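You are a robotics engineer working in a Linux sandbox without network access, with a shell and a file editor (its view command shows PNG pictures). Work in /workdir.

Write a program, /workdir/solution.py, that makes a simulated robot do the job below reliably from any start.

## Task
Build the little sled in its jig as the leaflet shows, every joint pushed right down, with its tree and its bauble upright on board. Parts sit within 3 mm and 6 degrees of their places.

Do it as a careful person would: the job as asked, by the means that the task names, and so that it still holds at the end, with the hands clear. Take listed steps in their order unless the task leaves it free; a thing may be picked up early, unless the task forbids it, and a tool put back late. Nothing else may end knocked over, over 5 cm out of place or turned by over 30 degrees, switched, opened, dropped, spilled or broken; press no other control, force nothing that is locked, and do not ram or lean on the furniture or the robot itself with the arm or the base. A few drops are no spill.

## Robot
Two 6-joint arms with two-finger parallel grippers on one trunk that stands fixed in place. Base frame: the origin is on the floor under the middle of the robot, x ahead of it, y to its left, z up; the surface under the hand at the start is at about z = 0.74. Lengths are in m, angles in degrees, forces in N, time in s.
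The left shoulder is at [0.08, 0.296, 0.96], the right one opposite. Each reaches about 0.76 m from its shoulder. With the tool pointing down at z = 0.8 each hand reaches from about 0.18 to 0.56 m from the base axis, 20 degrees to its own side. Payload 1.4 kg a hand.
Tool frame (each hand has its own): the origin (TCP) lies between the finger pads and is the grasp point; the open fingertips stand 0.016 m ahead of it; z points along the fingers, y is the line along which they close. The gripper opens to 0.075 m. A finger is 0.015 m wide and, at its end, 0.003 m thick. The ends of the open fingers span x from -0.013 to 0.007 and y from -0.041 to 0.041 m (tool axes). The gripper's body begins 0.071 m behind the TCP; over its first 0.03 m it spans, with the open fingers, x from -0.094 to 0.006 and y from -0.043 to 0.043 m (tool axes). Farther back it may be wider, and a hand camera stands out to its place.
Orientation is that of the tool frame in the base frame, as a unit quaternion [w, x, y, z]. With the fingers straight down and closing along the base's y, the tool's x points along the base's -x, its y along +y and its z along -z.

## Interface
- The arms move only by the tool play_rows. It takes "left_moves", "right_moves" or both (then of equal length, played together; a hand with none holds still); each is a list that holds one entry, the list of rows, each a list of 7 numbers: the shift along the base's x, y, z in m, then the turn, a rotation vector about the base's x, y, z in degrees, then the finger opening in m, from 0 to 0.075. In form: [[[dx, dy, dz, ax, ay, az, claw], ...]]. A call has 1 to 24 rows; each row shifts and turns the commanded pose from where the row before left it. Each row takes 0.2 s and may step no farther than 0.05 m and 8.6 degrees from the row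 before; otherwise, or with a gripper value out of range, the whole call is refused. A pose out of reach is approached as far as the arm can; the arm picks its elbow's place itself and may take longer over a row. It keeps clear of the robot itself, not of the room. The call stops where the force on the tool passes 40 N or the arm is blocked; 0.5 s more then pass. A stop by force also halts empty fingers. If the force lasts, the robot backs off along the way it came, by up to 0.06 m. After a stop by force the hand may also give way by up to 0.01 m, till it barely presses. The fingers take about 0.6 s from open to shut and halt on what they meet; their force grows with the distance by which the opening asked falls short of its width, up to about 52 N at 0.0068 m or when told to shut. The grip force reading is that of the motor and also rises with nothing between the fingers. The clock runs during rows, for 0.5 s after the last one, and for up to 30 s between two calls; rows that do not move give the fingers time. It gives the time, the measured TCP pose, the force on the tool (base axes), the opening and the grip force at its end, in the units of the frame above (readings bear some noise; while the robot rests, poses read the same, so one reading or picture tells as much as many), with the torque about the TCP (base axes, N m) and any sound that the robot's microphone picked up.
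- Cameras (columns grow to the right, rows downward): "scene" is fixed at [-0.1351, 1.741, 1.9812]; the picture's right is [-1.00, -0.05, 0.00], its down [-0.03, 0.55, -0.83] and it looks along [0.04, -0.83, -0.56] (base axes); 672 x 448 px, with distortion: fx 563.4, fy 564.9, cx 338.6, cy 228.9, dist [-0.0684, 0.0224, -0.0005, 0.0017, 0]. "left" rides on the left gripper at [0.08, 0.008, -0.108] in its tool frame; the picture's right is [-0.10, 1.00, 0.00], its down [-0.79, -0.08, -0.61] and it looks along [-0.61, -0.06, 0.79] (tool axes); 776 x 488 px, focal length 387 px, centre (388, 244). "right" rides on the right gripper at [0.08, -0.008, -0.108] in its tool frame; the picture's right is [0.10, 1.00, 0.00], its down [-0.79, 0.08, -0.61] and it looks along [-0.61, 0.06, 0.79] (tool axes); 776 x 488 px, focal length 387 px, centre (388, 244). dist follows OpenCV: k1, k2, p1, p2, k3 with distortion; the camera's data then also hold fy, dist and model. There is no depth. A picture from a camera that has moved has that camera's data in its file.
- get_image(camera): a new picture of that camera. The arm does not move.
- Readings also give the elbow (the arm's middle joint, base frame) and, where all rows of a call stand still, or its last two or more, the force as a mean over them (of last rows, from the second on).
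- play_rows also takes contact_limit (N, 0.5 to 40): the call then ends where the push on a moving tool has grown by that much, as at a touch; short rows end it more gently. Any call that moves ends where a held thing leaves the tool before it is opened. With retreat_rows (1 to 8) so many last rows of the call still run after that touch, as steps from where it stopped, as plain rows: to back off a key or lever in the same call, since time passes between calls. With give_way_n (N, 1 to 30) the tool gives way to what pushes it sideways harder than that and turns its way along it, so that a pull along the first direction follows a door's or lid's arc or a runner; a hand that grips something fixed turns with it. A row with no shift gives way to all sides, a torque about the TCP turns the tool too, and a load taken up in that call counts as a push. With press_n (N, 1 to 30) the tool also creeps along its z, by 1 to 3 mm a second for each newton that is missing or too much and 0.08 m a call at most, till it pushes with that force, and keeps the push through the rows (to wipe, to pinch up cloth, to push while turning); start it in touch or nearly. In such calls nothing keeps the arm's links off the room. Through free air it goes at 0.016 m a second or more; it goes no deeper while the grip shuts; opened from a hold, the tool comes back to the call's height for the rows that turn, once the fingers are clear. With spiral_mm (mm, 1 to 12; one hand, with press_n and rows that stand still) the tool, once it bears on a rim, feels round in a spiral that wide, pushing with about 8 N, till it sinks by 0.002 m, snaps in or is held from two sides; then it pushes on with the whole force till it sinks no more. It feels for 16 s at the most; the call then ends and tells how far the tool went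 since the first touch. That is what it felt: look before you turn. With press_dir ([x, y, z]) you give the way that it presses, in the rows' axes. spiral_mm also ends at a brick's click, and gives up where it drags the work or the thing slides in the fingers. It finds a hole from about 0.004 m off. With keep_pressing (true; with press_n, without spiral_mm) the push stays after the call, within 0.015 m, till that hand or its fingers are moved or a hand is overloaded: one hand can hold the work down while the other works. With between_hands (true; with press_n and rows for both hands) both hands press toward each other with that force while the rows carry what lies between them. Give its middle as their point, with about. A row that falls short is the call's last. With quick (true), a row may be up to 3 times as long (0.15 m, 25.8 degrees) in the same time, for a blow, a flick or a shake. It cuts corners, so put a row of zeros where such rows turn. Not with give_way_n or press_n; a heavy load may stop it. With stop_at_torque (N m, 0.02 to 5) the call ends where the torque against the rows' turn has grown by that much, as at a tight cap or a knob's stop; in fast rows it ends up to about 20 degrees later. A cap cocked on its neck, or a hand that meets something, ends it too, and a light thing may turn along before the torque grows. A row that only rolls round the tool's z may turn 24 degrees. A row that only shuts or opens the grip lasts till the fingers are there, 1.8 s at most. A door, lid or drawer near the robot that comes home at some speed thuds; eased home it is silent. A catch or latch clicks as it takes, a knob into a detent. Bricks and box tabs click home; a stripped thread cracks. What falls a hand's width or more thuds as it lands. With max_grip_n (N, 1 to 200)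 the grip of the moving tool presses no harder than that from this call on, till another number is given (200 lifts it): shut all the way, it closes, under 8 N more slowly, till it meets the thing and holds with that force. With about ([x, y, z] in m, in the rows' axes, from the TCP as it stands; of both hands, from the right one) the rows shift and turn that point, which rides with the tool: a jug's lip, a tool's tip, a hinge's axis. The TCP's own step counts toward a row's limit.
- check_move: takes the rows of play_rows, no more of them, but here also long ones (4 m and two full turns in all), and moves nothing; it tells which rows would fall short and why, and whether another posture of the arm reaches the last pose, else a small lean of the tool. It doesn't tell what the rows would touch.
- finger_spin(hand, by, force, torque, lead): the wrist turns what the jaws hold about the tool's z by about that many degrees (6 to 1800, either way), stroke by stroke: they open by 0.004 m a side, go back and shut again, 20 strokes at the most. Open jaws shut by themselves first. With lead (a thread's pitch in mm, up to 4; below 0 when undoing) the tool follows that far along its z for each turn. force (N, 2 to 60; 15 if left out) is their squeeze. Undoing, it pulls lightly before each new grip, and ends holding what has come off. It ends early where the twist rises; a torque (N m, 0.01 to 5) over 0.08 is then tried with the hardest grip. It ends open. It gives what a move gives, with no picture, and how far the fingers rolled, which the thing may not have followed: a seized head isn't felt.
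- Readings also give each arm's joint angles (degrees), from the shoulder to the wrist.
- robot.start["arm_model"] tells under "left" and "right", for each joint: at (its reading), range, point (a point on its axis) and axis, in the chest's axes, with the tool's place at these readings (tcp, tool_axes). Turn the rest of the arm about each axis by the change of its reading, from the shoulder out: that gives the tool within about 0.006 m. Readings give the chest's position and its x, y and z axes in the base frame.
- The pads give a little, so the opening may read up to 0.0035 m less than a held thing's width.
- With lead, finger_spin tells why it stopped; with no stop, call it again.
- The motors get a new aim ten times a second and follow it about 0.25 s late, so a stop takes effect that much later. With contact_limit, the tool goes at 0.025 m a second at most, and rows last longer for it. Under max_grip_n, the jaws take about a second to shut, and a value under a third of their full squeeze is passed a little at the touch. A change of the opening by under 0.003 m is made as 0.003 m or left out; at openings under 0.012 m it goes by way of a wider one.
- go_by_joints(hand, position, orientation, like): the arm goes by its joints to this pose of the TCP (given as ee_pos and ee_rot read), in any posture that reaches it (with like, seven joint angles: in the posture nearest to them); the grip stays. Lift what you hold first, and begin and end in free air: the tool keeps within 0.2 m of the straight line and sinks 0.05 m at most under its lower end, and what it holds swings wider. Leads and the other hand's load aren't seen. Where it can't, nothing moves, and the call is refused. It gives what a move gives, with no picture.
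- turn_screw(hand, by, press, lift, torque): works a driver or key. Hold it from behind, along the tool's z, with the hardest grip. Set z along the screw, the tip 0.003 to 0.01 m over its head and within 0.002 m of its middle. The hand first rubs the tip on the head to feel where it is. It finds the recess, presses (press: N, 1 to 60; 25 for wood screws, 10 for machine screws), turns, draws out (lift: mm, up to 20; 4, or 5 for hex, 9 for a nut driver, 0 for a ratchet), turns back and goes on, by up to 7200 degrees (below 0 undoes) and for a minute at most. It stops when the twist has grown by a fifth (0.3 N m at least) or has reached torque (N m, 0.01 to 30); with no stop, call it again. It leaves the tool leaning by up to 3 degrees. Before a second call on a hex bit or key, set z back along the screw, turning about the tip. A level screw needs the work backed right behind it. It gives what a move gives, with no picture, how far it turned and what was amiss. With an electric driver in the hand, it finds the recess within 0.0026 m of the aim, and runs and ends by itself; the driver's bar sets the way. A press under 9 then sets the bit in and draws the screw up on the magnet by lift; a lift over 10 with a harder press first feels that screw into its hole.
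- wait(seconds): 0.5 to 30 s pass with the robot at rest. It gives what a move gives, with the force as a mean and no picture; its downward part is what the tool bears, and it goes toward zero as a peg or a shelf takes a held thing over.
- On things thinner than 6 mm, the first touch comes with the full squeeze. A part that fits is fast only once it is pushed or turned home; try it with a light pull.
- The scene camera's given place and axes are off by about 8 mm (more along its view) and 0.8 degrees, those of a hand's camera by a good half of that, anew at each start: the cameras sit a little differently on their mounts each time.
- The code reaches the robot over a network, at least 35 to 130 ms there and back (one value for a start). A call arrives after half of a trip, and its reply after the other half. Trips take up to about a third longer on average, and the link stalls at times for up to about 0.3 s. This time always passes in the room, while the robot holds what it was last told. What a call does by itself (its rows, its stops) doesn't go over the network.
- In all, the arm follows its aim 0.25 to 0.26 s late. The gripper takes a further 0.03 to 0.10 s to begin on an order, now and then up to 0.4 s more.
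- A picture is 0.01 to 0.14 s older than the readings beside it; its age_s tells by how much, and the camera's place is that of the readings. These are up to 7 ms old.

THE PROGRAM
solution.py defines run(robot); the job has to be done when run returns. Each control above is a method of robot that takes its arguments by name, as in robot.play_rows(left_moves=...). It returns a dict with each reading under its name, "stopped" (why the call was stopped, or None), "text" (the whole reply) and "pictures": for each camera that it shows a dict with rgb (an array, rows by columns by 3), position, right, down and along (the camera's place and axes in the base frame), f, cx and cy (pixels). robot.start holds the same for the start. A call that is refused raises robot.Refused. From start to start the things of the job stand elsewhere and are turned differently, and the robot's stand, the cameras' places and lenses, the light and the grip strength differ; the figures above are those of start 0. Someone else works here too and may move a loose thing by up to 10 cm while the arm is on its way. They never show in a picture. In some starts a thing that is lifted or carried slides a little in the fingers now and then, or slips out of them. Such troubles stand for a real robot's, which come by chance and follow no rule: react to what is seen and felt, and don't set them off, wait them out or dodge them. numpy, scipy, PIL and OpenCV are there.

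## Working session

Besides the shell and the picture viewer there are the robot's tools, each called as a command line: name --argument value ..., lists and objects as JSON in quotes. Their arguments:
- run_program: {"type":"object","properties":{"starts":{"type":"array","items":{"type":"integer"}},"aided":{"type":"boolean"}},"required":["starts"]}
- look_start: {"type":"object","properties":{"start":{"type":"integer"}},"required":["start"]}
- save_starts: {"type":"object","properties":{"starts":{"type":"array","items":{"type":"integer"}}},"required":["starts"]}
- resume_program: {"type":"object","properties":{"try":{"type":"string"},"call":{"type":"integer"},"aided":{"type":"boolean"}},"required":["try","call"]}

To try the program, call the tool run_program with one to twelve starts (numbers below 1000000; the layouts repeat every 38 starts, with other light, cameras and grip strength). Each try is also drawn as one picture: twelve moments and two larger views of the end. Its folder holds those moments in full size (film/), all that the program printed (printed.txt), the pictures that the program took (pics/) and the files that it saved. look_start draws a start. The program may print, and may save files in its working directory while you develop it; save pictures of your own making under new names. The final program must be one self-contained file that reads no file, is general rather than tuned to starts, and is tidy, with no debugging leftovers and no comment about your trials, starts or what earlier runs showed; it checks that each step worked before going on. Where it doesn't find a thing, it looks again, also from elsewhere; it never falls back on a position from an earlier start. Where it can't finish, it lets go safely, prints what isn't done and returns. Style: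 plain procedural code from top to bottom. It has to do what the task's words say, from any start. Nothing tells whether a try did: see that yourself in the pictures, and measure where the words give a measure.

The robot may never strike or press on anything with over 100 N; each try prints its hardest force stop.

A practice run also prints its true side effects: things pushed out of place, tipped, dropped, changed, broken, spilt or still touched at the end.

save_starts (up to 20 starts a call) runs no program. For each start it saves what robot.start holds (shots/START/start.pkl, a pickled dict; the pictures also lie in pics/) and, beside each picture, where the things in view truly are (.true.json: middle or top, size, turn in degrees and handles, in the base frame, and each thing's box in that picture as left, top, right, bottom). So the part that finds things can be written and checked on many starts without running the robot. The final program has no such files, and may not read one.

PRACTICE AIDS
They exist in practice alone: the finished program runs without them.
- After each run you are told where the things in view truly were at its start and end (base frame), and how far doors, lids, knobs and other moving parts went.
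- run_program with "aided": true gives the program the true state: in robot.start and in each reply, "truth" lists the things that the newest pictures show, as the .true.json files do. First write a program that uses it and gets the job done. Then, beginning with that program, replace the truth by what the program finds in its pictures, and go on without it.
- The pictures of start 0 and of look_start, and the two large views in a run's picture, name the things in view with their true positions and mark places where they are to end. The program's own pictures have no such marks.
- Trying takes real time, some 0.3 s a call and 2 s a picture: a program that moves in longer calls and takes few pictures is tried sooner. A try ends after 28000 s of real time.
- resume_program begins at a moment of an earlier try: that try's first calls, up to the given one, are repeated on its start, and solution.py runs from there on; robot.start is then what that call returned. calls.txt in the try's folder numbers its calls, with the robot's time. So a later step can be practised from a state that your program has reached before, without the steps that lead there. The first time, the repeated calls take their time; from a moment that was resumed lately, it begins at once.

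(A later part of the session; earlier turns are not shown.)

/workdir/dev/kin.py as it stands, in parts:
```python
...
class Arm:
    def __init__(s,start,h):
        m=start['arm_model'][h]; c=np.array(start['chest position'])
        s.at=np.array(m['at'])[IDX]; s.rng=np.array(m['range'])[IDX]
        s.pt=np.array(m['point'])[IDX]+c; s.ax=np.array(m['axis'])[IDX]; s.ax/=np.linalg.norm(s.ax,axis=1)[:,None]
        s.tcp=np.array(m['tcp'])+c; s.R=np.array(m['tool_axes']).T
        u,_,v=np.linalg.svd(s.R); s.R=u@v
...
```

View /workdir/pics/m1.png

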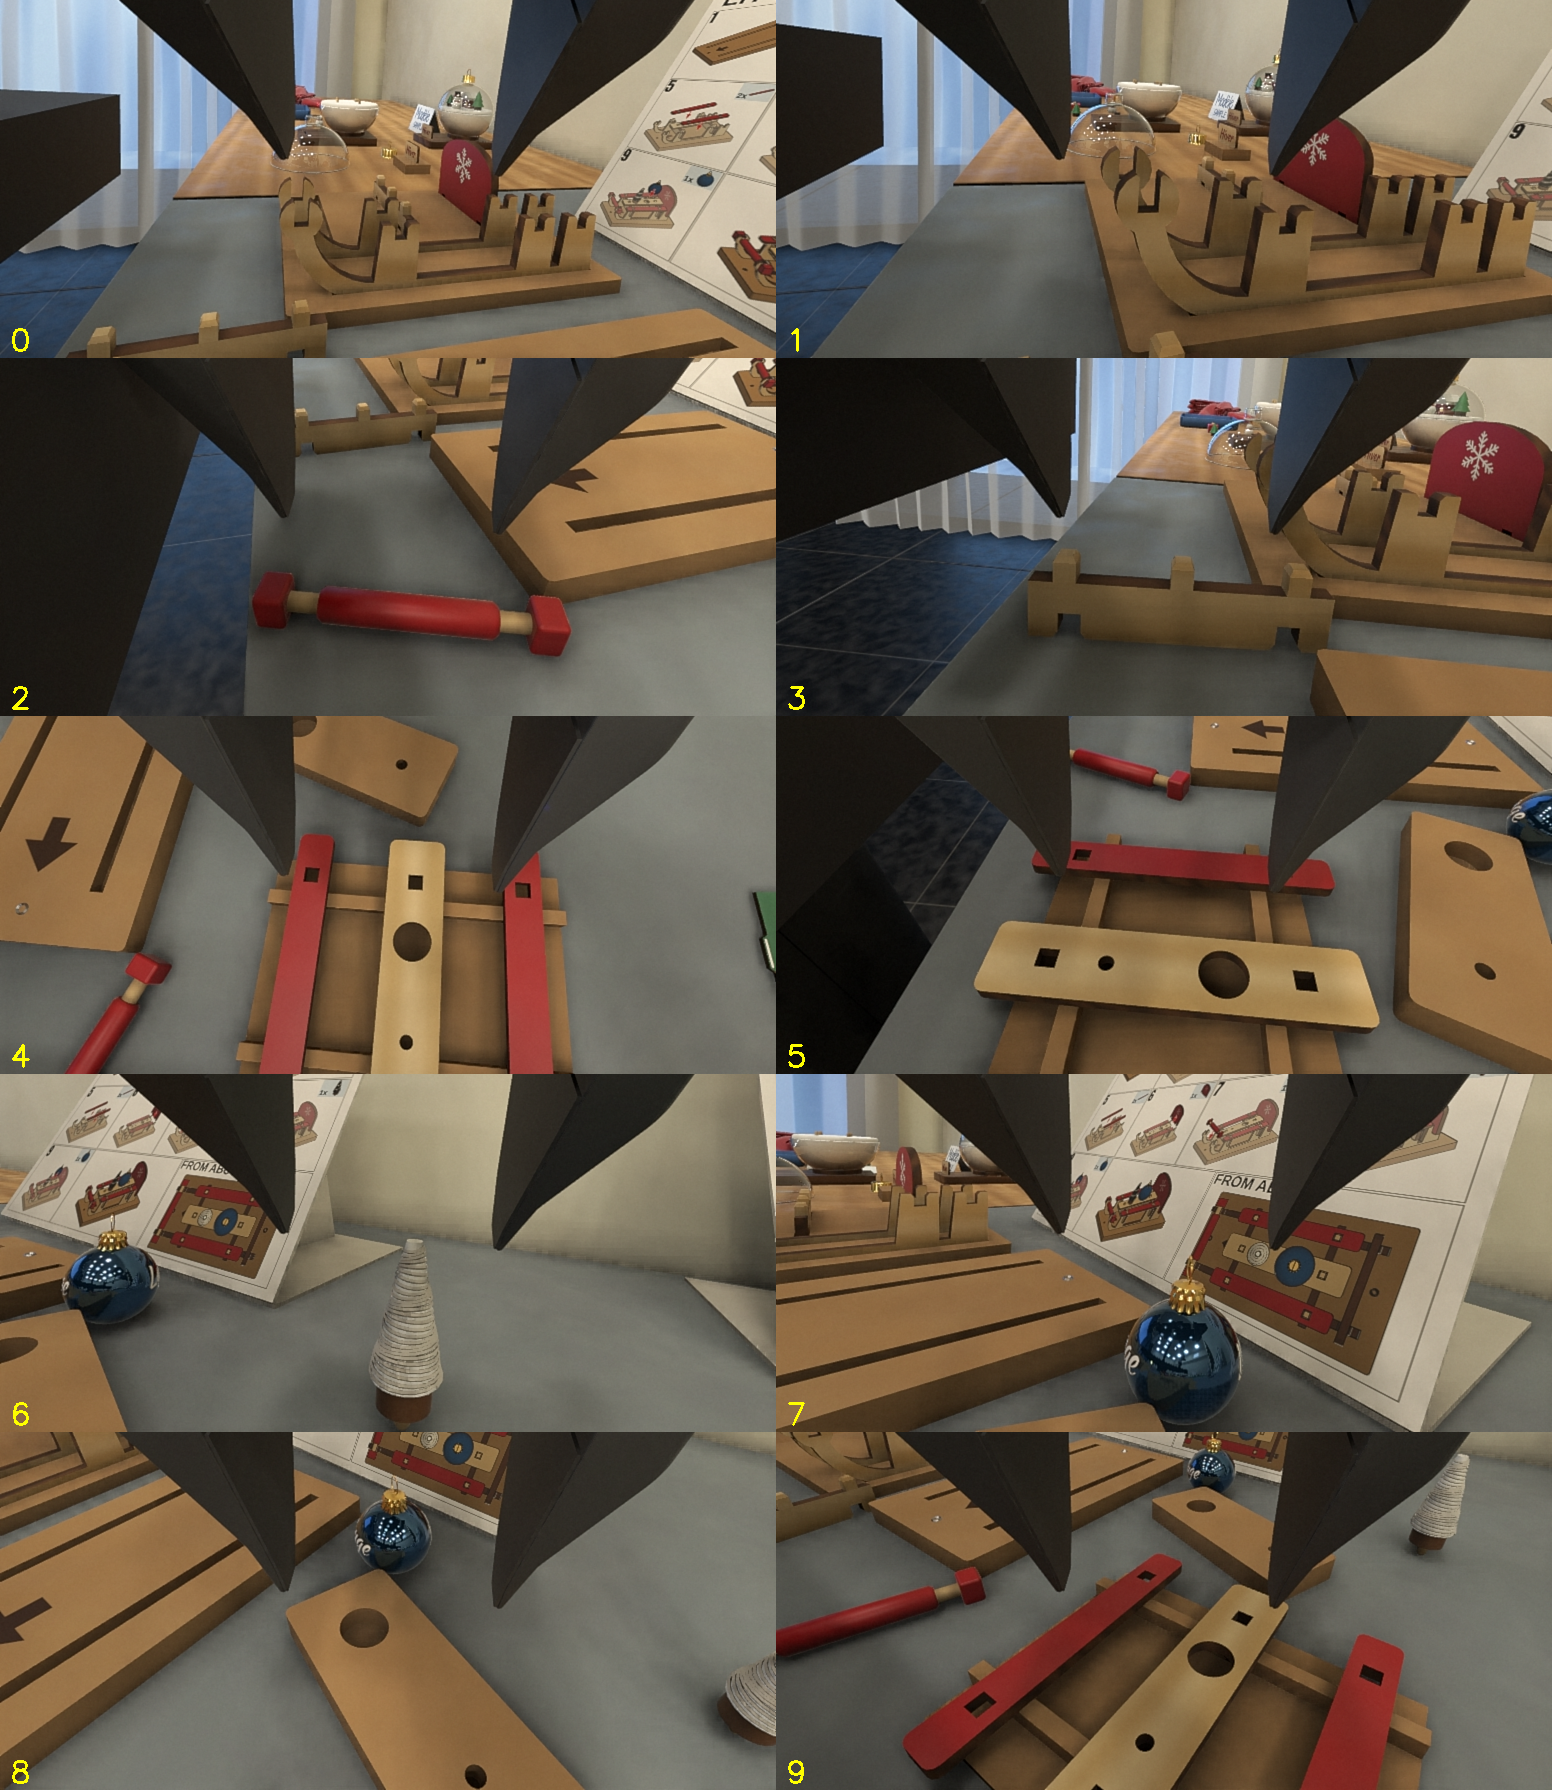

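View /workdir/pics/m2.png

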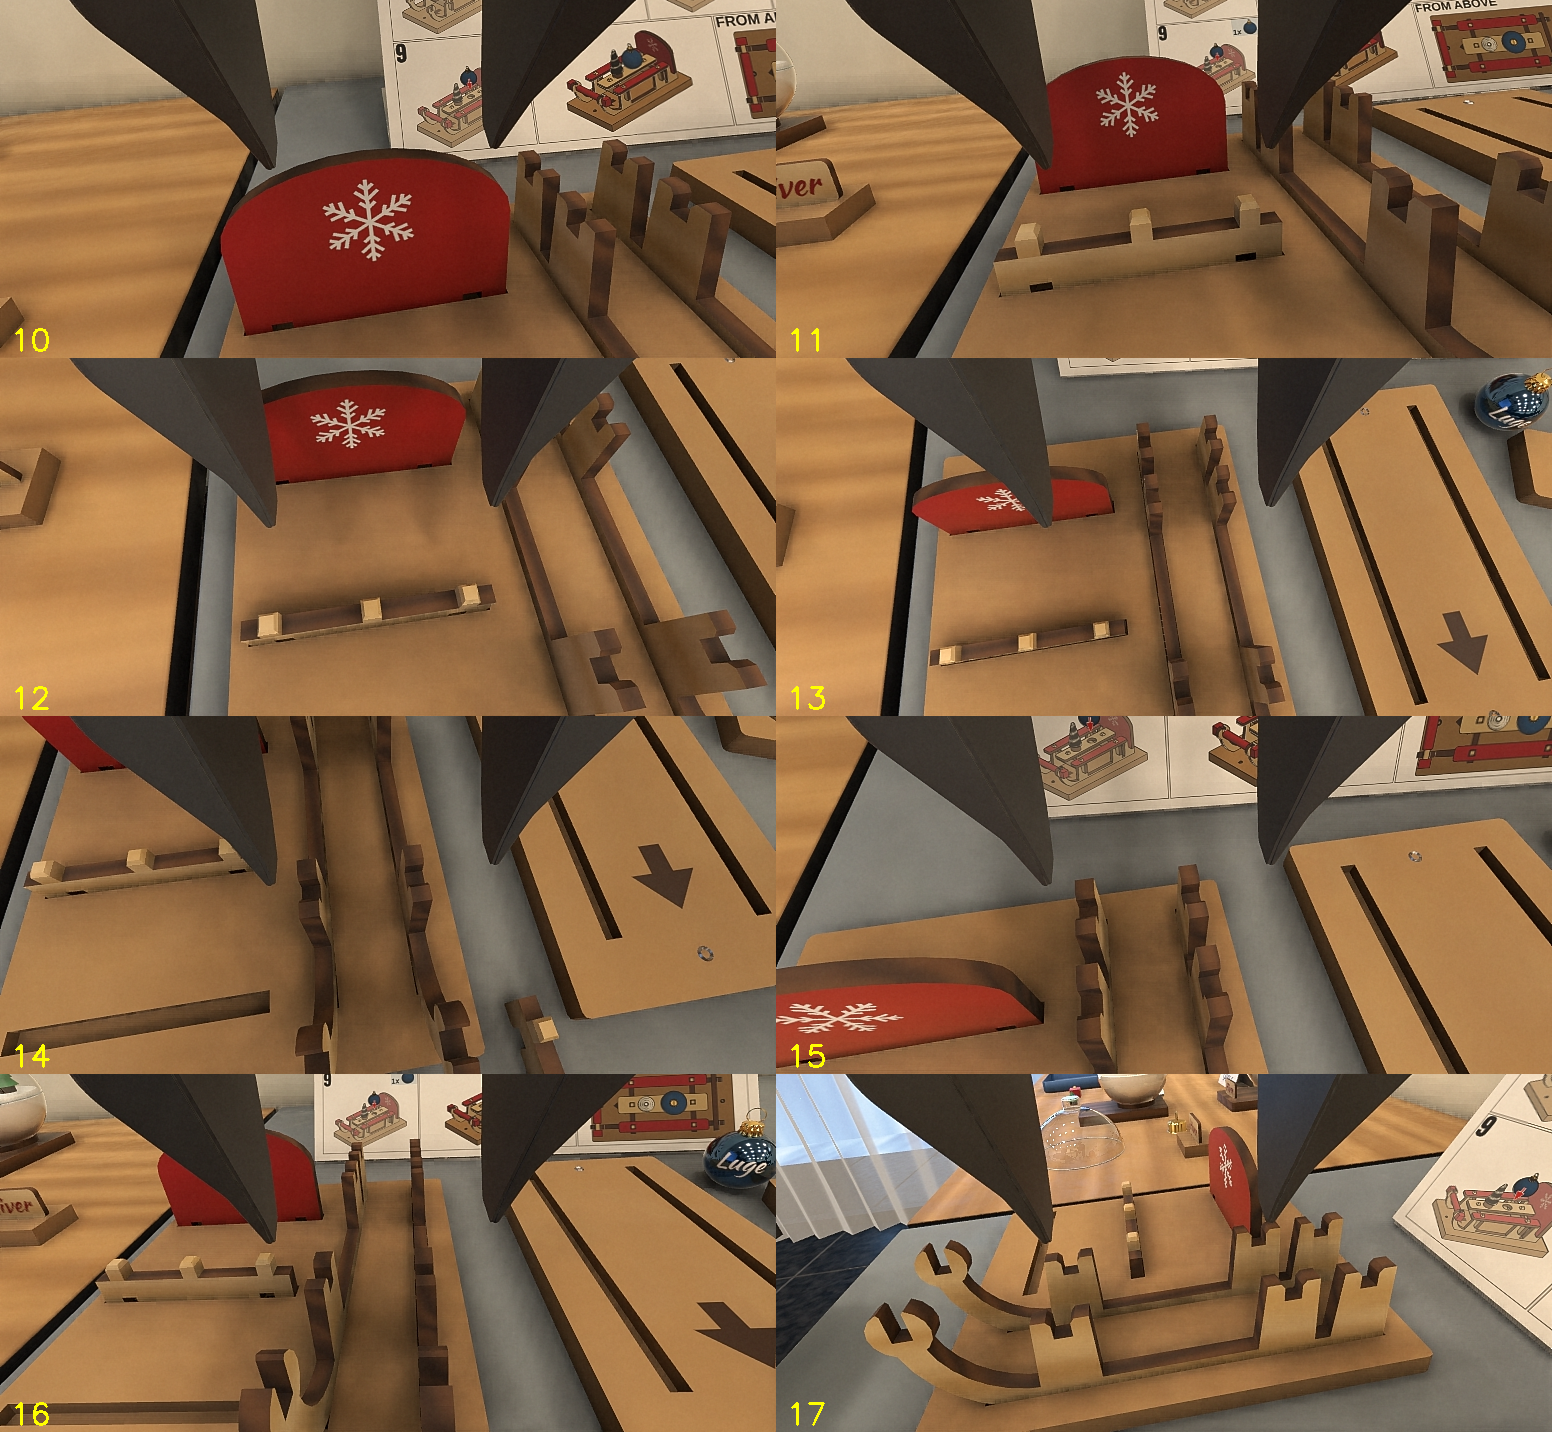

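View /workdir/pics/m3.png

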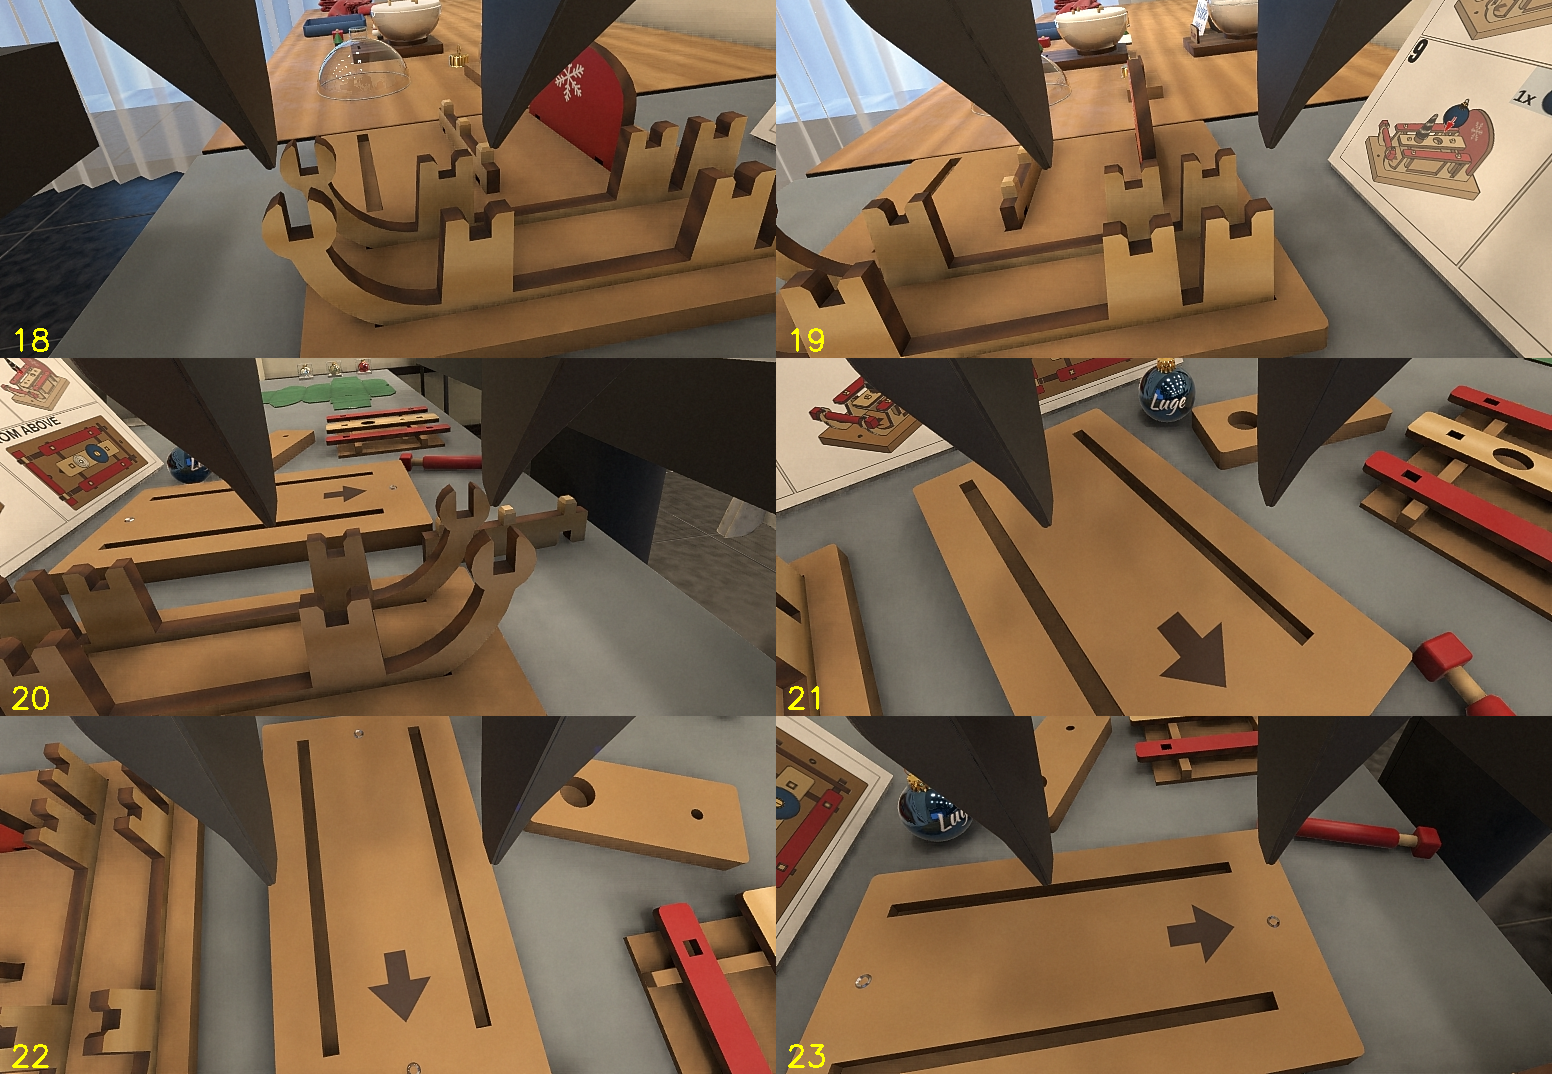

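```bash
cd /workdir; cat > dev/util.py <<'E'
import pickle,cv2,numpy as np
def looks(run):
    L=pickle.load(open(f'/workdir/runs/{run}/log.pkl','rb')); out=[]; last=None
    for e in L:
        if e['kind']=='look': out.append(dict(hand=e['hand'],pic=e['r']['pictures'][e['hand']],read=last,truth=e['r'].get('truth')))
        else: last=e['r']
    return out
def camT(p):
    T=np.eye(4); R=np.array([p['right'],p['down'],p['along']]).T; u,_,v=np.linalg.svd(R); T[:3,:3]=u@v; T[:3,3]=p['position']; return T
def rect(p,T,o,u,v,ur,vr,res=4,grid=10):
    U,V=np.meshgrid(np.arange(ur[0]*res,ur[1]*res)/res,np.arange(vr[1]*res,vr[0]*res,-1)/res)
    X=np.array(o)+U[...,None]*np.array(u)/1000+V[...,None]*np.array(v)/1000
    c=(X-T[:3,3])@T[:3,:3]
    im=cv2.remap(p['rgb'][...,::-1],(c[...,0]/c[...,2]*p['f']+p['cx']-.5).astype('f'),(c[...,1]/c[...,2]*p['f']+p['cy']-.5).astype('f'),cv2.INTER_CUBIC)
    im=np.clip(im*1.3,0,255).astype('u1')
    for a in range(-(-ur[0]//grid)*grid,ur[1],grid):
        for b in range(-(-vr[0]//grid)*grid,vr[1],grid):
            x,y=int((a-ur[0])*res),int((vr[1]-b)*res); cv2.drawMarker(im,(x,y),(255,255,0),0,3,1)
        if a%(2*grid)==0: cv2.putText(im,str(a),(int((a-ur[0])*res)-8,10),0,0.35,(0,255,255),1)
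    for b in range(-(-vr[0]//grid)*grid,vr[1],grid): cv2.putText(im,str(b),(0,int((vr[1]-b)*res)+4),0,0.35,(0,255,255),1)
    return im
def stack(ims,ax=0):
    if ax==0:
        w=max(i.shape[1] for i in ims); return np.vstack([cv2.copyMakeBorder(i,0,2,0,w-i.shape[1],0) for i in ims])
    h=max(i.shape[0] for i in ims); return np.hstack([cv2.copyMakeBorder(i,0,h-i.shape[0],0,2,0) for i in ims])
E
python3 - <<'E'
import sys; sys.path.insert(0,'dev')
from util import *
L=looks('006_start11')
def r(i,*a,**k): return rect(L[i]['pic'],camT(L[i]['pic']),*a,**k)
c,s=np.cos(np.radians(4)),np.sin(np.radians(4))
ims=[r(17,(0.398,0.310,0.744),(1,0,0),(0,0,1),(-140,140),(-20,85),5),
stack([r(3,(0.252,0.265,0.74),(c,s,0),(0,0,1),(-70,70),(-20,50),5),r(10,(0.469,0.441,0.744),(0,-1,0),(0,0,1),(-70,70),(-10,90),5)],1),
r(5,(0.293,-0.046,0.759),(1,0,0),(0,1,0),(-100,100),(-35,90),5)]
cv2.imwrite('pics/m1.png',stack(ims))
ims=[r(23,(0.38,0.19,0.756),(1,0,0),(0,1,0),(-150,160),(-110,100),3),r(13,(0.408,0.399,0.751),(1,0,0),(0,1,0),(-130,150),(-130,130),3)]
cv2.imwrite('pics/m2.png',stack(ims,1))
E
```

```text
(no output)
```

View /workdir/pics/m1.png

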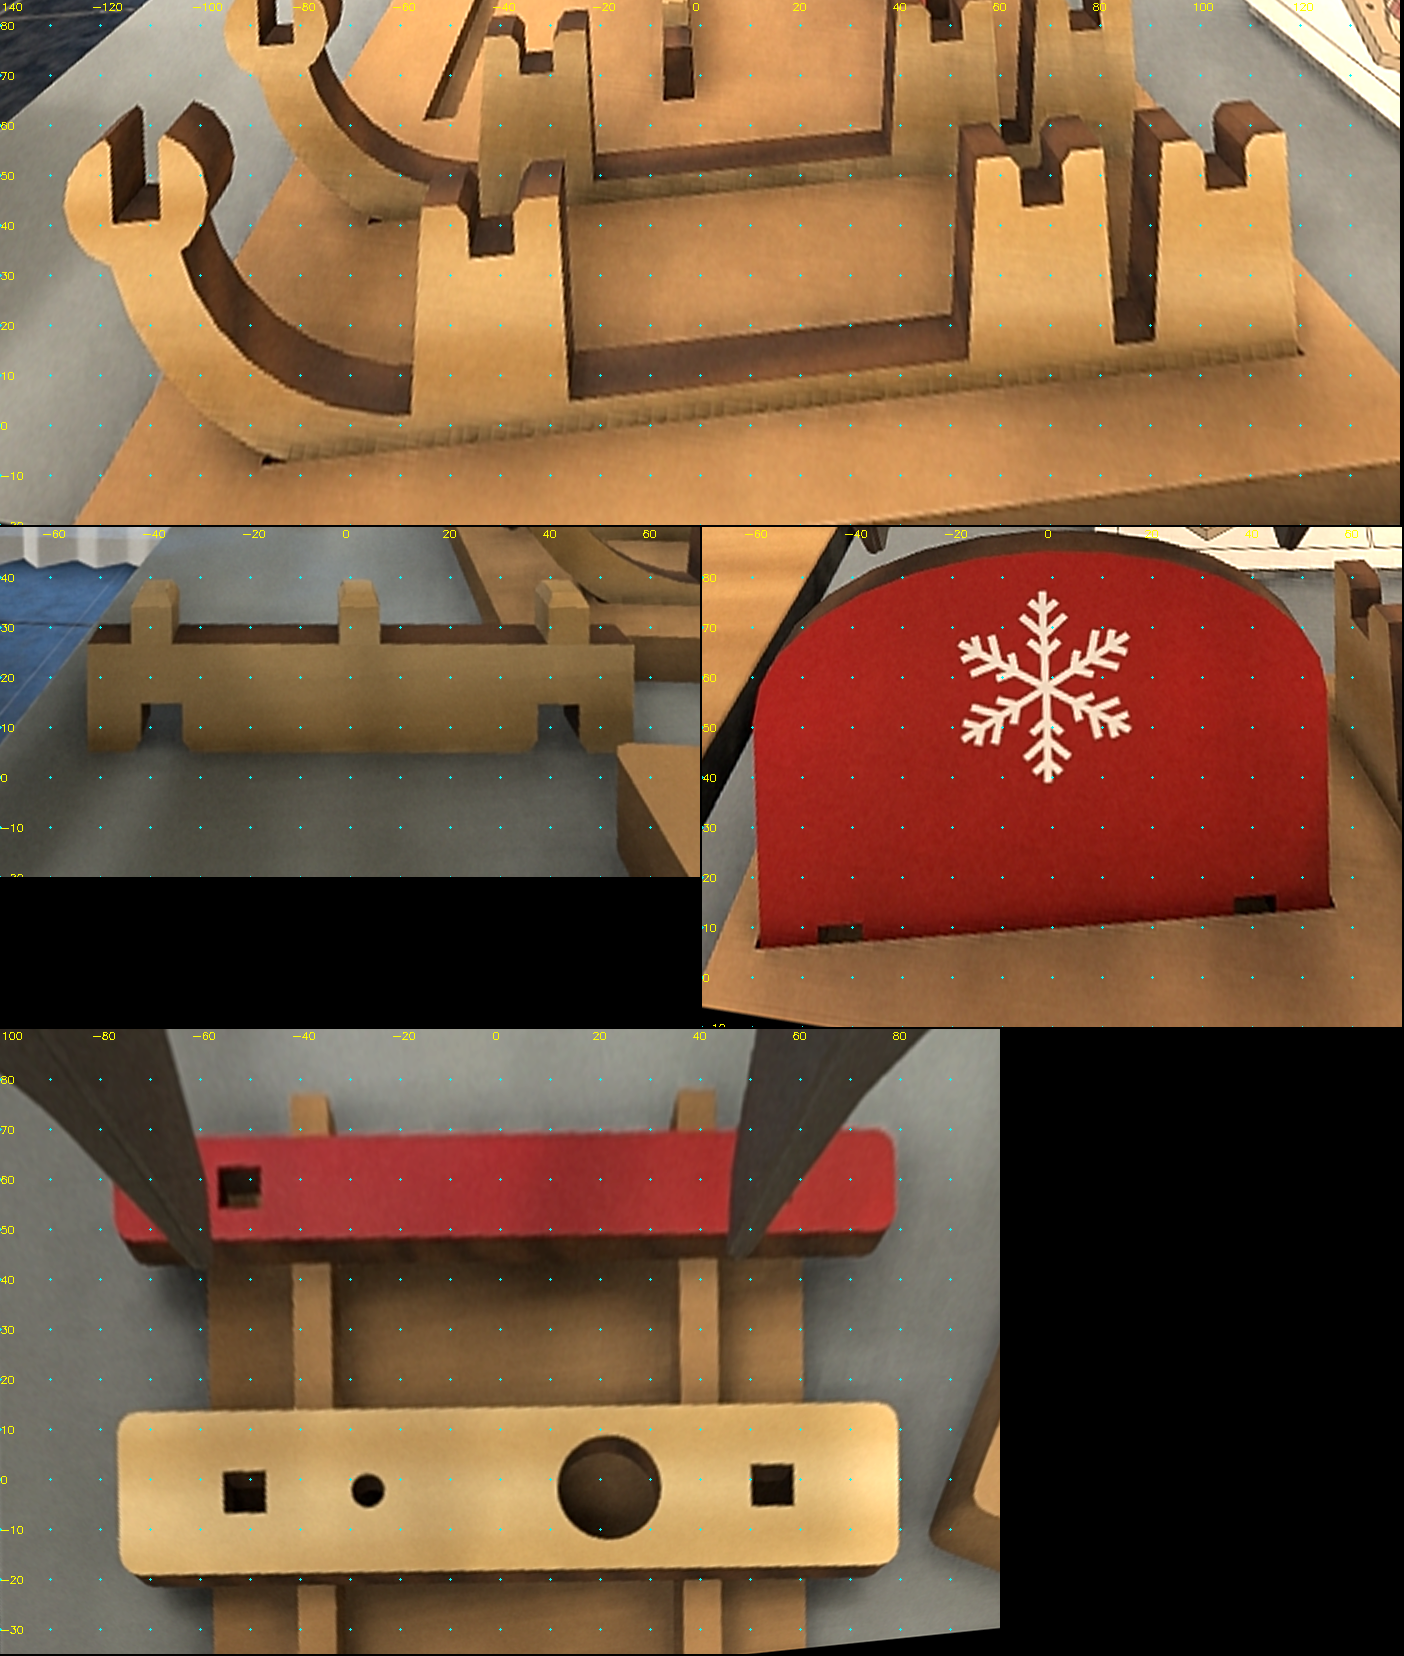

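View /workdir/pics/m2.png

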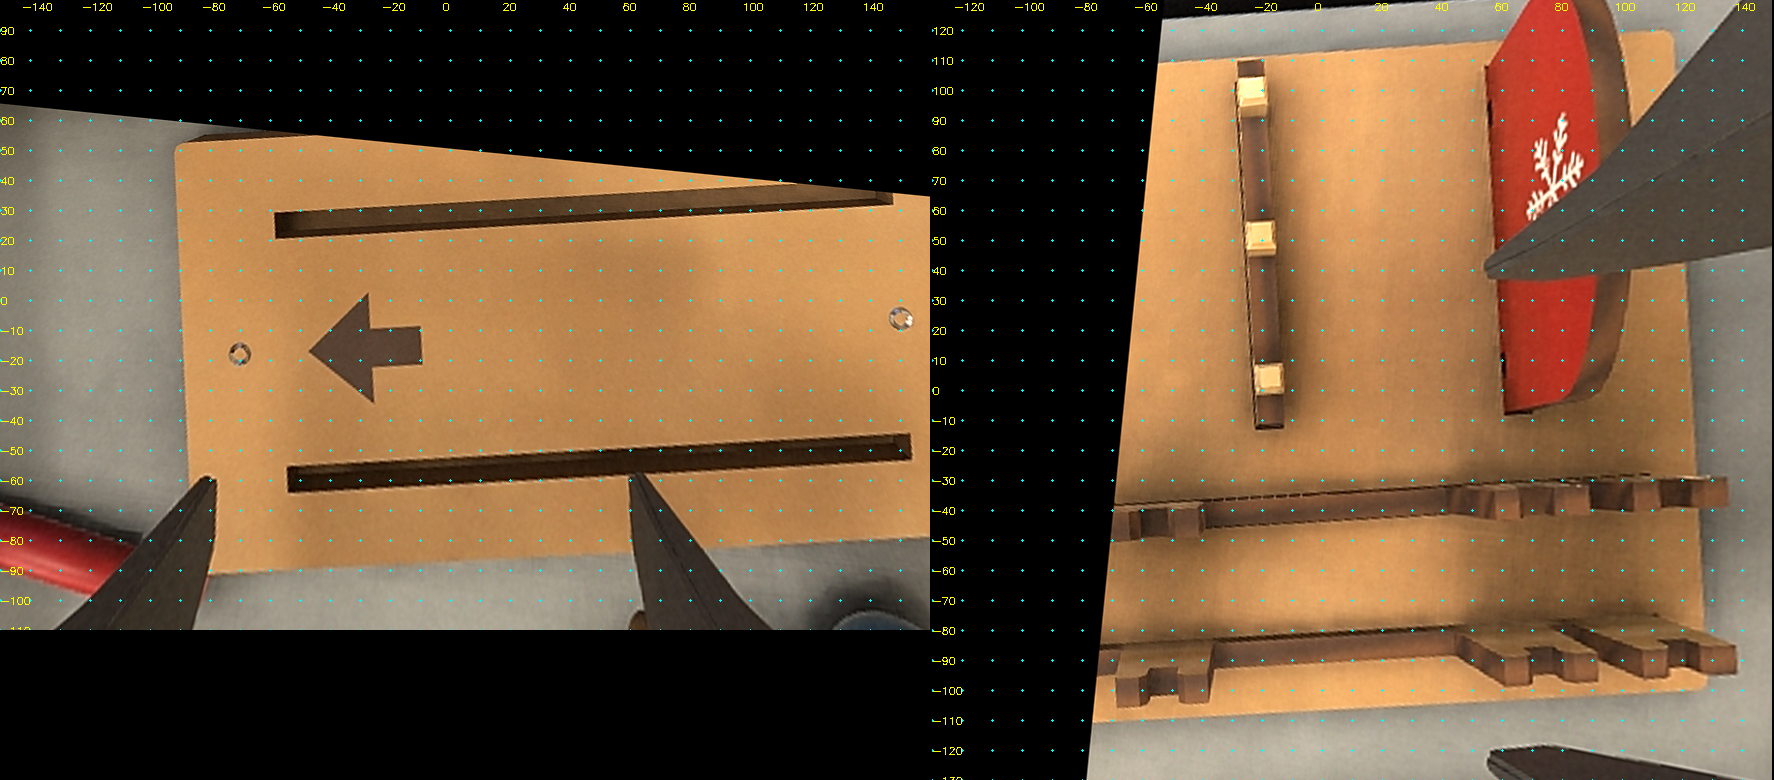

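```bash
cd /workdir; python3 - <<'E'
import pickle
for s in range(0,38,4):
    d=pickle.load(open(f'shots/{s}/start.pkl','rb'))
    print(s,[(c,p['f'],p['cx'],p['cy'],p['rgb'].shape,p.get('dist')) for c,p in d['pictures'].items() if c!='scene'],d['pictures']['scene']['position'])
E
cat > dev/core0.py <<'E'
import numpy as np, cv2
from scipy.spatial.transform import Rotation as Rot
MM=1e-3
def pose(p=(0,0,0),R=np.eye(3)):
    T=np.eye(4); T[:3,:3]=R; T[:3,3]=p; return T
def turn(v): return Rot.from_rotvec(np.radians(v)).as_matrix()
def planar(x,y,z,yaw): return pose((x,y,z),turn((0,0,yaw)))
def inv(T): return pose(-T[:3,:3].T@T[:3,3],T[:3,:3].T)
def app(T,p): return np.asarray(p)@T[:3,:3].T+T[:3,3]
def twist(v): return pose(v[:3],Rot.from_rotvec(v[3:]).as_matrix())
def arc(cx,cy,rx,a0,a1,n,ry=None):
    a=np.radians(np.linspace(a0,a1,n)); return list(zip(cx+rx*np.cos(a),cy+(ry or rx)*np.sin(a)))
def box(cx,cy,w,h,r=0):
    if not r: return [(cx-w/2,cy-h/2),(cx+w/2,cy-h/2),(cx+w/2,cy+h/2),(cx-w/2,cy+h/2)]
    return sum((arc(cx+sx*(w/2-r),cy+sy*(h/2-r),r,a,a+90,5) for sx,sy,a in((1,1,0),(-1,1,90),(-1,-1,180),(1,-1,270))),[])
def disc(cx,cy,r): return arc(cx,cy,r,0,345,24)
AX={'z':np.eye(3),'y':np.array([[1.,0,0],[0,0,-1],[0,1,0]]),'x':np.array([[0.,0,1],[1,0,0],[0,1,0]])}
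def prism(outline,lo,hi,axis,cap,side,holes=(),caps=(0,1),walls=True,solid=True,step=2.0):
    A=AX[axis]; rows=[]; rings=[]
    for k,ring in enumerate([outline,*holes]):
        P=np.array(ring,float); Q=np.roll(P,-1,0)
        if (np.sum(P[:,0]*Q[:,1]-P[:,1]*Q[:,0])>0)==(k>0): P=P[::-1]; Q=np.roll(P,-1,0)
        rings.append(P); L=np.linalg.norm(Q-P,axis=1); t=(Q-P)/L[:,None]; n=np.c_[t[:,1],-t[:,0]]
        for i in range(len(P)):
            m=int(L[i]/step+0.63)
            for c in caps:
                for u in (np.arange(m)+.5)/max(m,1):
                    rows.append([*(P[i]+u*(Q[i]-P[i])),(lo,hi)[c],*t[i],0,0,0,2*c-1,*n[i],0,0,cap,side])
            if walls:
                m=int((hi-lo)/step+0.63); kind=2 if t[i]@t[i-1]>0.85 else 0 if n[i-1]@t[i]<0 else 1
                for u in (np.arange(m)+.5)/max(m,1):
                    rows.append([*P[i],lo+u*(hi-lo),0,0,1,*n[i-1],0,*n[i],0,kind,side,side])
    r=np.array(rows).reshape(-1,15)
    s=dict(p=r[:,:3]@A.T*MM,t=r[:,3:6]@A.T,a=r[:,6:9]@A.T,b=r[:,9:12]@A.T,kind=r[:,12].astype(int),ma=r[:,13].astype(int),mb=r[:,14].astype(int),solids=[])
    if solid:
        o=rings[0].min(0); size=rings[0].max(0)-o
        mask=np.zeros((size[::-1]*4+2).astype(int),np.uint8)
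        cv2.fillPoly(mask,[np.round((P-o)*64).astype(np.int32) for P in rings],1,shift=4)
        mask=cv2.erode(mask,np.ones((3,3),np.uint8),borderValue=0)
        s['solids']=[dict(T=pose(R=A),lo=np.r_[o,lo+.15]*MM,hi=np.r_[o+size,hi-.15]*MM,mask=mask)]
    return s
def moved(s,T):
    R=T[:3,:3]
    return {**s,'p':app(T,s['p']),'t':s['t']@R.T,'a':s['a']@R.T,'b':s['b']@R.T,'solids':[{**b,'T':T@b['T']} for b in s['solids']]}
def join(*ss):
    o={k:np.concatenate([s[k] for s in ss]) for k in ss[0] if k!='solids'}; o['solids']=sum((s['solids'] for s in ss),[]); return o
def hidden(P,solids,T=np.eye(4)):
    out=np.zeros(len(P),bool); u=(np.arange(20)+.5)/20
    for b in solids:
        M=inv(T@b['T']); o=M[:3,3]; d=P@M[:3,:3].T+1e-12
        t0,t1=(b['lo']-o)/d,(b['hi']-o)/d
        a=np.maximum(np.minimum(t0,t1).max(1),0); e=np.minimum(np.maximum(t0,t1).min(1),1-0.0003/np.linalg.norm(P,axis=1))
        k=np.flatnonzero((a<e)&~out)
        if len(k):
            tt=a[k,None]+(e-a)[k,None]*u
            ij=((o[:2]+tt[...,None]*d[k,None,:2]-b['lo'][:2])*4000+.5).astype(int)
            out[k]=b['mask'][ij[...,1].clip(0,b['mask'].shape[0]-1),ij[...,0].clip(0,b['mask'].shape[1]-1)].any(1)
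    return out
def project(pic,P): return P[...,:2]/P[...,2:]*pic['f']+[pic['cx']-.5,pic['cy']-.5]
def visible(pic,s,T,others=()):
    P=app(T,s['p']); R=T[:3,:3]; v=P/np.linalg.norm(P,axis=1)[:,None]
    fa=np.sum((s['a']@R.T)*v,1)<0; fb=np.sum((s['b']@R.T)*v,1)<0
    ok=np.choose(s['kind'],[fa|fb,fa&fb,fa^fb])&(P[:,2]>0.03)
    uv=project(pic,P); h,w=pic['rgb'].shape[:2]
    ok&=(uv>3).all(1)&(uv<[w-4,h-4]).all(1)
    k=np.flatnonzero(ok); ij=uv[k].round().astype(int); k=k[pic['free'][ij[:,1],ij[:,0]]]
    k=k[~hidden(P[k],s['solids'],T)]
    for o,To in others: k=k[~hidden(P[k],o['solids'],To)]
    return k
def normals(pic,P,t):
    d=project(pic,P+t*1e-3)-project(pic,P); l=np.linalg.norm(d,axis=1)+1e-9
    return np.c_[-d[:,1],d[:,0]]/l[:,None],l
def prepare(pic):
    pic['img']=cv2.GaussianBlur(np.sqrt(pic['rgb'].astype(np.float32)/255),(0,0),0.7)
    return pic
def find_edges(pic,uv,n,reach):
    s=np.arange(-reach-1,reach+1.1,0.5); t=np.c_[n[:,1],-n[:,0]]; prof=0
    for a in(-1.5,0,1.5):
        q=(uv[:,None]+a*t[:,None]+s[:,None]*n[:,None]).astype(np.float32)
        prof=prof+cv2.remap(pic['img'],q[...,0],q[...,1],cv2.INTER_LINEAR,borderMode=cv2.BORDER_REPLICATE)/3
    g=np.linalg.norm(prof[:,2:]-prof[:,:-2],axis=2); s=s[1:-1]
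    peak=(g[:,1:-1]>=g[:,2:])&(g[:,1:-1]>g[:,:-2])
    sc=peak*np.minimum(g[:,1:-1],0.06)*np.exp(-0.5*(s[1:-1]/(0.6*reach))**2)
    j=sc.argmax(1)+1; i=np.arange(len(j)); a,b,c=g[i,j-1],g[i,j],g[i,j+1]
    return s[j]+0.25*(a-c)/np.minimum(a-2*b+c,-1e-9),np.where(sc.max(1)>0,b,0)
E
cat > dev/shapes0.py <<'E'
from core0 import *
MDF,DARK,PLY,RED,MARK,WHITE=range(6)
D=dict(post=52.5,back=87.,fork=-116.,rail=12.,top=50.,notch=40.,nw=8.4,ch=1.5,pb=15.,pt=13.,fr=13.5,fz=54.,fw=9.,fb=50.,bend=-72.,
 gauge=42.,bh=21.,bn=9.5,peg=42.,pegw=8.,
 bs=46.,bk=9.5,
 tree=-28.,treer=3.3,ball=21.,ballr=10.2,hole=8.4,sr=4.,
 jh=16.,jx0=-135.,jx1=125.,jw=70.,sx0=-103.,sx1=103.,sw=8.8,sd=10.,a0=-92.,a1=-72.,a2=-55.,aw=18.,asw=6.5,
 rk1=-86.,rk2=-41.,rkx=-10.,rby=42.,rb0=65.,rb1=-15.,rb2=-85.,rsw=9.,rsl=111.,
 railx=39.,slaty=60.,neck=4.,bar=7.,n0=34.)
def notch(c,z0,z1,w,ch):
    s=np.sign(z0-z1)
    return [(c+w/2+ch,z0),(c+w/2,z0-s*ch),(c+w/2,z1),(c-w/2,z1),(c-w/2,z0-s*ch),(c-w/2-ch,z0)]
def runner(d):
    R=d['bend']-d['fork']+d['rail']/2; o=[]
    for c in(d['back'],d['post'],-d['post']):
        o+=[(c+d['pb'],d['rail']),(c+d['pt'],d['top']),*notch(c,d['top'],d['notch'],d['nw'],d['ch']),(c-d['pt'],d['top']),(c-d['pb'],d['rail'])]
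    a=np.degrees(np.arcsin(d['fw']/2/d['fr'])); b=np.degrees(np.arcsin(d['rail']/2/d['fr']))
    e=np.degrees(np.arcsin((R-d['fz']+d['fr']*0.9+2)/R))
    o+=arc(d['bend'],R,R-d['rail'],-90,-180+e+3,9)+arc(d['fork'],d['fz'],d['fr'],-90+b+4,90-a,8)+[(d['fork']+d['fw']/2,d['fb']),(d['fork']-d['fw']/2,d['fb'])]
    o+=arc(d['fork'],d['fz'],d['fr'],90+a,270-b+4,8)+arc(d['bend'],R,R,-180+e,-90,11)+[(d['back']+d['pb'],0)]
    return prism(o,-4,4,'y',PLY,DARK)
def feet(d,n): return [(55,0),*notch(d['gauge'],0,n,d['nw'],d['ch']),*notch(-d['gauge'],0,n,d['nw'],d['ch']),(-55,0)]
def bearer(d):
    pegs=[join(prism(box(0,y,8,d['pegw']),d['bh'],30,'z',PLY,PLY,caps=()),prism(box(0,y,5.5,5.5),30,32,'z',PLY,PLY,caps=(1,),walls=False)) for y in(-d['peg'],0,d['peg'])]
    return join(prism(feet(d,d['bn'])+[(-55,d['bh']),(55,d['bh'])],-4,4,'x',PLY,DARK),*pegs)
def backrest(d): return prism(feet(d,d['bk'])+arc(0,d['bs'],55,180,0,25,80-d['bs']),-4,4,'x',RED,DARK)
def slat(d,wide):
    holes=[box(s*d['post'],0,d['hole'],d['hole']) for s in(-1,1)]
    if wide: holes+=[disc(d['tree'],0,d['treer']),disc(d['ball'],0,d['ballr'])]
    return prism(box(0,0,155,32 if wide else 20,d['sr']),0,6,'z',PLY if wide else RED,DARK,holes)
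def jig(d):
    slots=[box((d['sx0']+d['sx1'])/2,s*d['gauge'],d['sx1']-d['sx0'],d['sw']) for s in(-1,1)]
    arrow=[(d['a0'],0),(d['a1'],-d['aw']),(d['a1'],-d['asw']),(d['a2'],-d['asw']),(d['a2'],d['asw']),(d['a1'],d['asw']),(d['a1'],d['aw'])]
    out=box((d['jx0']+d['jx1'])/2,0,d['jx1']-d['jx0'],2*d['jw'],5)
    return join(prism(out,0,d['jh'],'z',MDF,MDF,slots,caps=(1,),walls=False),prism(out,0,d['jh'],'z',MDF,MDF,caps=(0,),walls=False,solid=False),prism(arrow,d['jh'],d['jh']+.1,'z',MARK,MDF,caps=(1,),walls=False,solid=False))
def rack(d):
    slots=[box(x,d['rby'],d['rsw'],d['rsl']) for x in(d['rb0'],d['rb1'],d['rb2'])]+[box(d['rkx']+12.5,y,206,d['rsw']) for y in(d['rk1'],d['rk2'])]
    out=box(0,0,241,211,5)
    return join(prism(out,0,11,'z',MDF,MDF,slots,caps=(1,),walls=False),prism(out,0,11,'z',MDF,MDF,caps=(0,),walls=False,solid=False))
def towbar(d):
    return join(prism(disc(0,0,d['bar']),-d['n0'],d['n0'],'y',RED,RED),*[prism(disc(0,0,d['neck']),*sorted((s*d['n0'],s*46)),'y',PLY,PLY,caps=()) for s in(-1,1)],
       *[prism(box(0,0,16,16),*sorted((s*46,s*58)),'y',RED,RED) for s in(-1,1)])
E
cat > dev/t1.py <<'E'
import sys; sys.path.insert(0,'/workdir/dev')
from util import *; from shapes0 import *
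def fingermask(pic):
    g=cv2.GaussianBlur(pic['rgb'].astype('f'),(0,0),1.5)
    m=np.zeros(g.shape[:2],'u1')
    if pic['hand']=='left': polys=[[(280,188),(295,200),(303,370),(495,370),(497,175),(515,172),(650,300),(730,390),(700,488),(120,488),(85,385),(190,270)]]
    else: polys=[[(270,172),(285,172),(280,360),(478,360),(478,195),(495,190),(600,290),(680,390),(640,488),(80,488),(50,380),(180,245)]]
    cv2.fillPoly(m,[np.array(p) for p in polys],1)
    return cv2.dilate(m,np.ones((21,21),'u1'))==0
def draw(pic,items,sc=2,crop=None):
    im=cv2.resize(pic['rgb'][...,::-1],None,fx=sc,fy=sc,interpolation=cv2.INTER_CUBIC)
    for i,(s,T) in enumerate(items):
        k=visible(pic,s,T,items[:i]+items[i+1:])
        for u in (project(pic,app(T,s['p'][k]))+.5)*sc-.5: cv2.circle(im,tuple(np.round(u).astype(int)),1,(0,255,0),-1) if sc>2 else im.__setitem__((slice(int(u[1]+.5),int(u[1]+.5)+2),slice(int(u[0]+.5),int(u[0]+.5)+2)),(0,255,0))
    return cv2.rotate(im,cv2.ROTATE_180)
L=looks('006_start11')
for l in L:
    p=l['pic']; p['hand']=l['hand']; p['free']=fingermask(p); prepare(p); l['T']=camT(p)
def shapes(d): return dict(runner=runner(d),bearer=bearer(d),back=backrest(d),wide=slat(d,1),narrow=slat(d,0),jig=jig(d),rack=rack(d),bar=towbar(d))
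OBJ=[('runner',planar(0.398+.0135,0.359,0.744,0)),('runner',planar(0.398+.0135,0.314,0.744,0)),('bearer',planar(0.252,0.269,0.74,-86)),('bearer',planar(0.393,0.441,0.744,0)),('back',planar(0.473,0.441,0.744,0)),
('narrow',planar(0.292,0.014,0.753,0)),('narrow',planar(0.293,-0.106,0.753,0)),('wide',planar(0.293,-0.046,0.753,0)),('bar',planar(0.238,0.117,0.748,70)),('rack',planar(0.408,0.399,0.74,0)),('jig',planar(0.425,0.172,0.74,-3))]
if __name__=='__main__':
    S=shapes(D)
    ims=[draw(L[i]['pic'],[(S[n],inv(L[i]['T'])@T) for n,T in OBJ],1)[130:] for i in(1,9,13,17,21,23)]
    cv2.imwrite('/workdir/pics/m1.png',stack([stack(ims[i:i+2],1) for i in(0,2,4)]))
E
python3 dev/t1.py
```

```text
0 [('right', 386.8, 388.0, 244.0, (488, 776, 3), None), ('left', 386.8, 388.0, 244.0, (488, 776, 3), None)] [-0.1351  1.741   1.9812]
4 [('right', 386.8, 388.0, 244.0, (488, 776, 3), None), ('left', 386.8, 388.0, 244.0, (488, 776, 3), None)] [-0.3596 -1.441   2.2484]
8 [('right', 386.8, 388.0, 244.0, (488, 776, 3), None), ('left', 386.8, 388.0, 244.0, (488, 776, 3), None)] [-0.0251  1.1393  1.568 ]
12 [('right', 386.8, 388.0, 244.0, (488, 776, 3), None), ('left', 386.8, 388.0, 244.0, (488, 776, 3), None)] [-0.0834 -1.0123  2.1923]
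16 [('right', 386.8, 388.0, 244.0, (488, 776, 3), None), ('left', 386.8, 388.0, 244.0, (488, 776, 3), None)] [-0.3095  1.2096  2.0131]
20 [('right', 386.8, 388.0, 244.0, (488, 776, 3), None), ('left', 386.8, 388.0, 244.0, (488, 776, 3), None)] [-0.2953  1.3311  1.8596]
24 [('right', 386.8, 388.0, 244.0, (488, 776, 3), None), ('left', 386.8, 388.0, 244.0, (488, 776, 3), None)] [-0.0302 -0.8924  1.8496]
28 [('right', 386.8, 388.0, 244.0, (488, 776, 3), None), ('left', 386.8, 388.0, 244.0, (488, 776, 3), None)] [-0.0373 -0.8224  1.8486]
32 [('right', 386.8, 388.0, 244.0, (488, 776, 3), None), ('left', 386.8, 388.0, 244.0, (488, 776, 3), None)] [0.0435 1.1254 1.6144]
36 [('right', 386.8, 388.0, 244.0, (488, 776, 3), None), ('left', 386.8, 388.0, 244.0, (488, 776, 3), None)] [0.0206 0.8149 1.9472]
```

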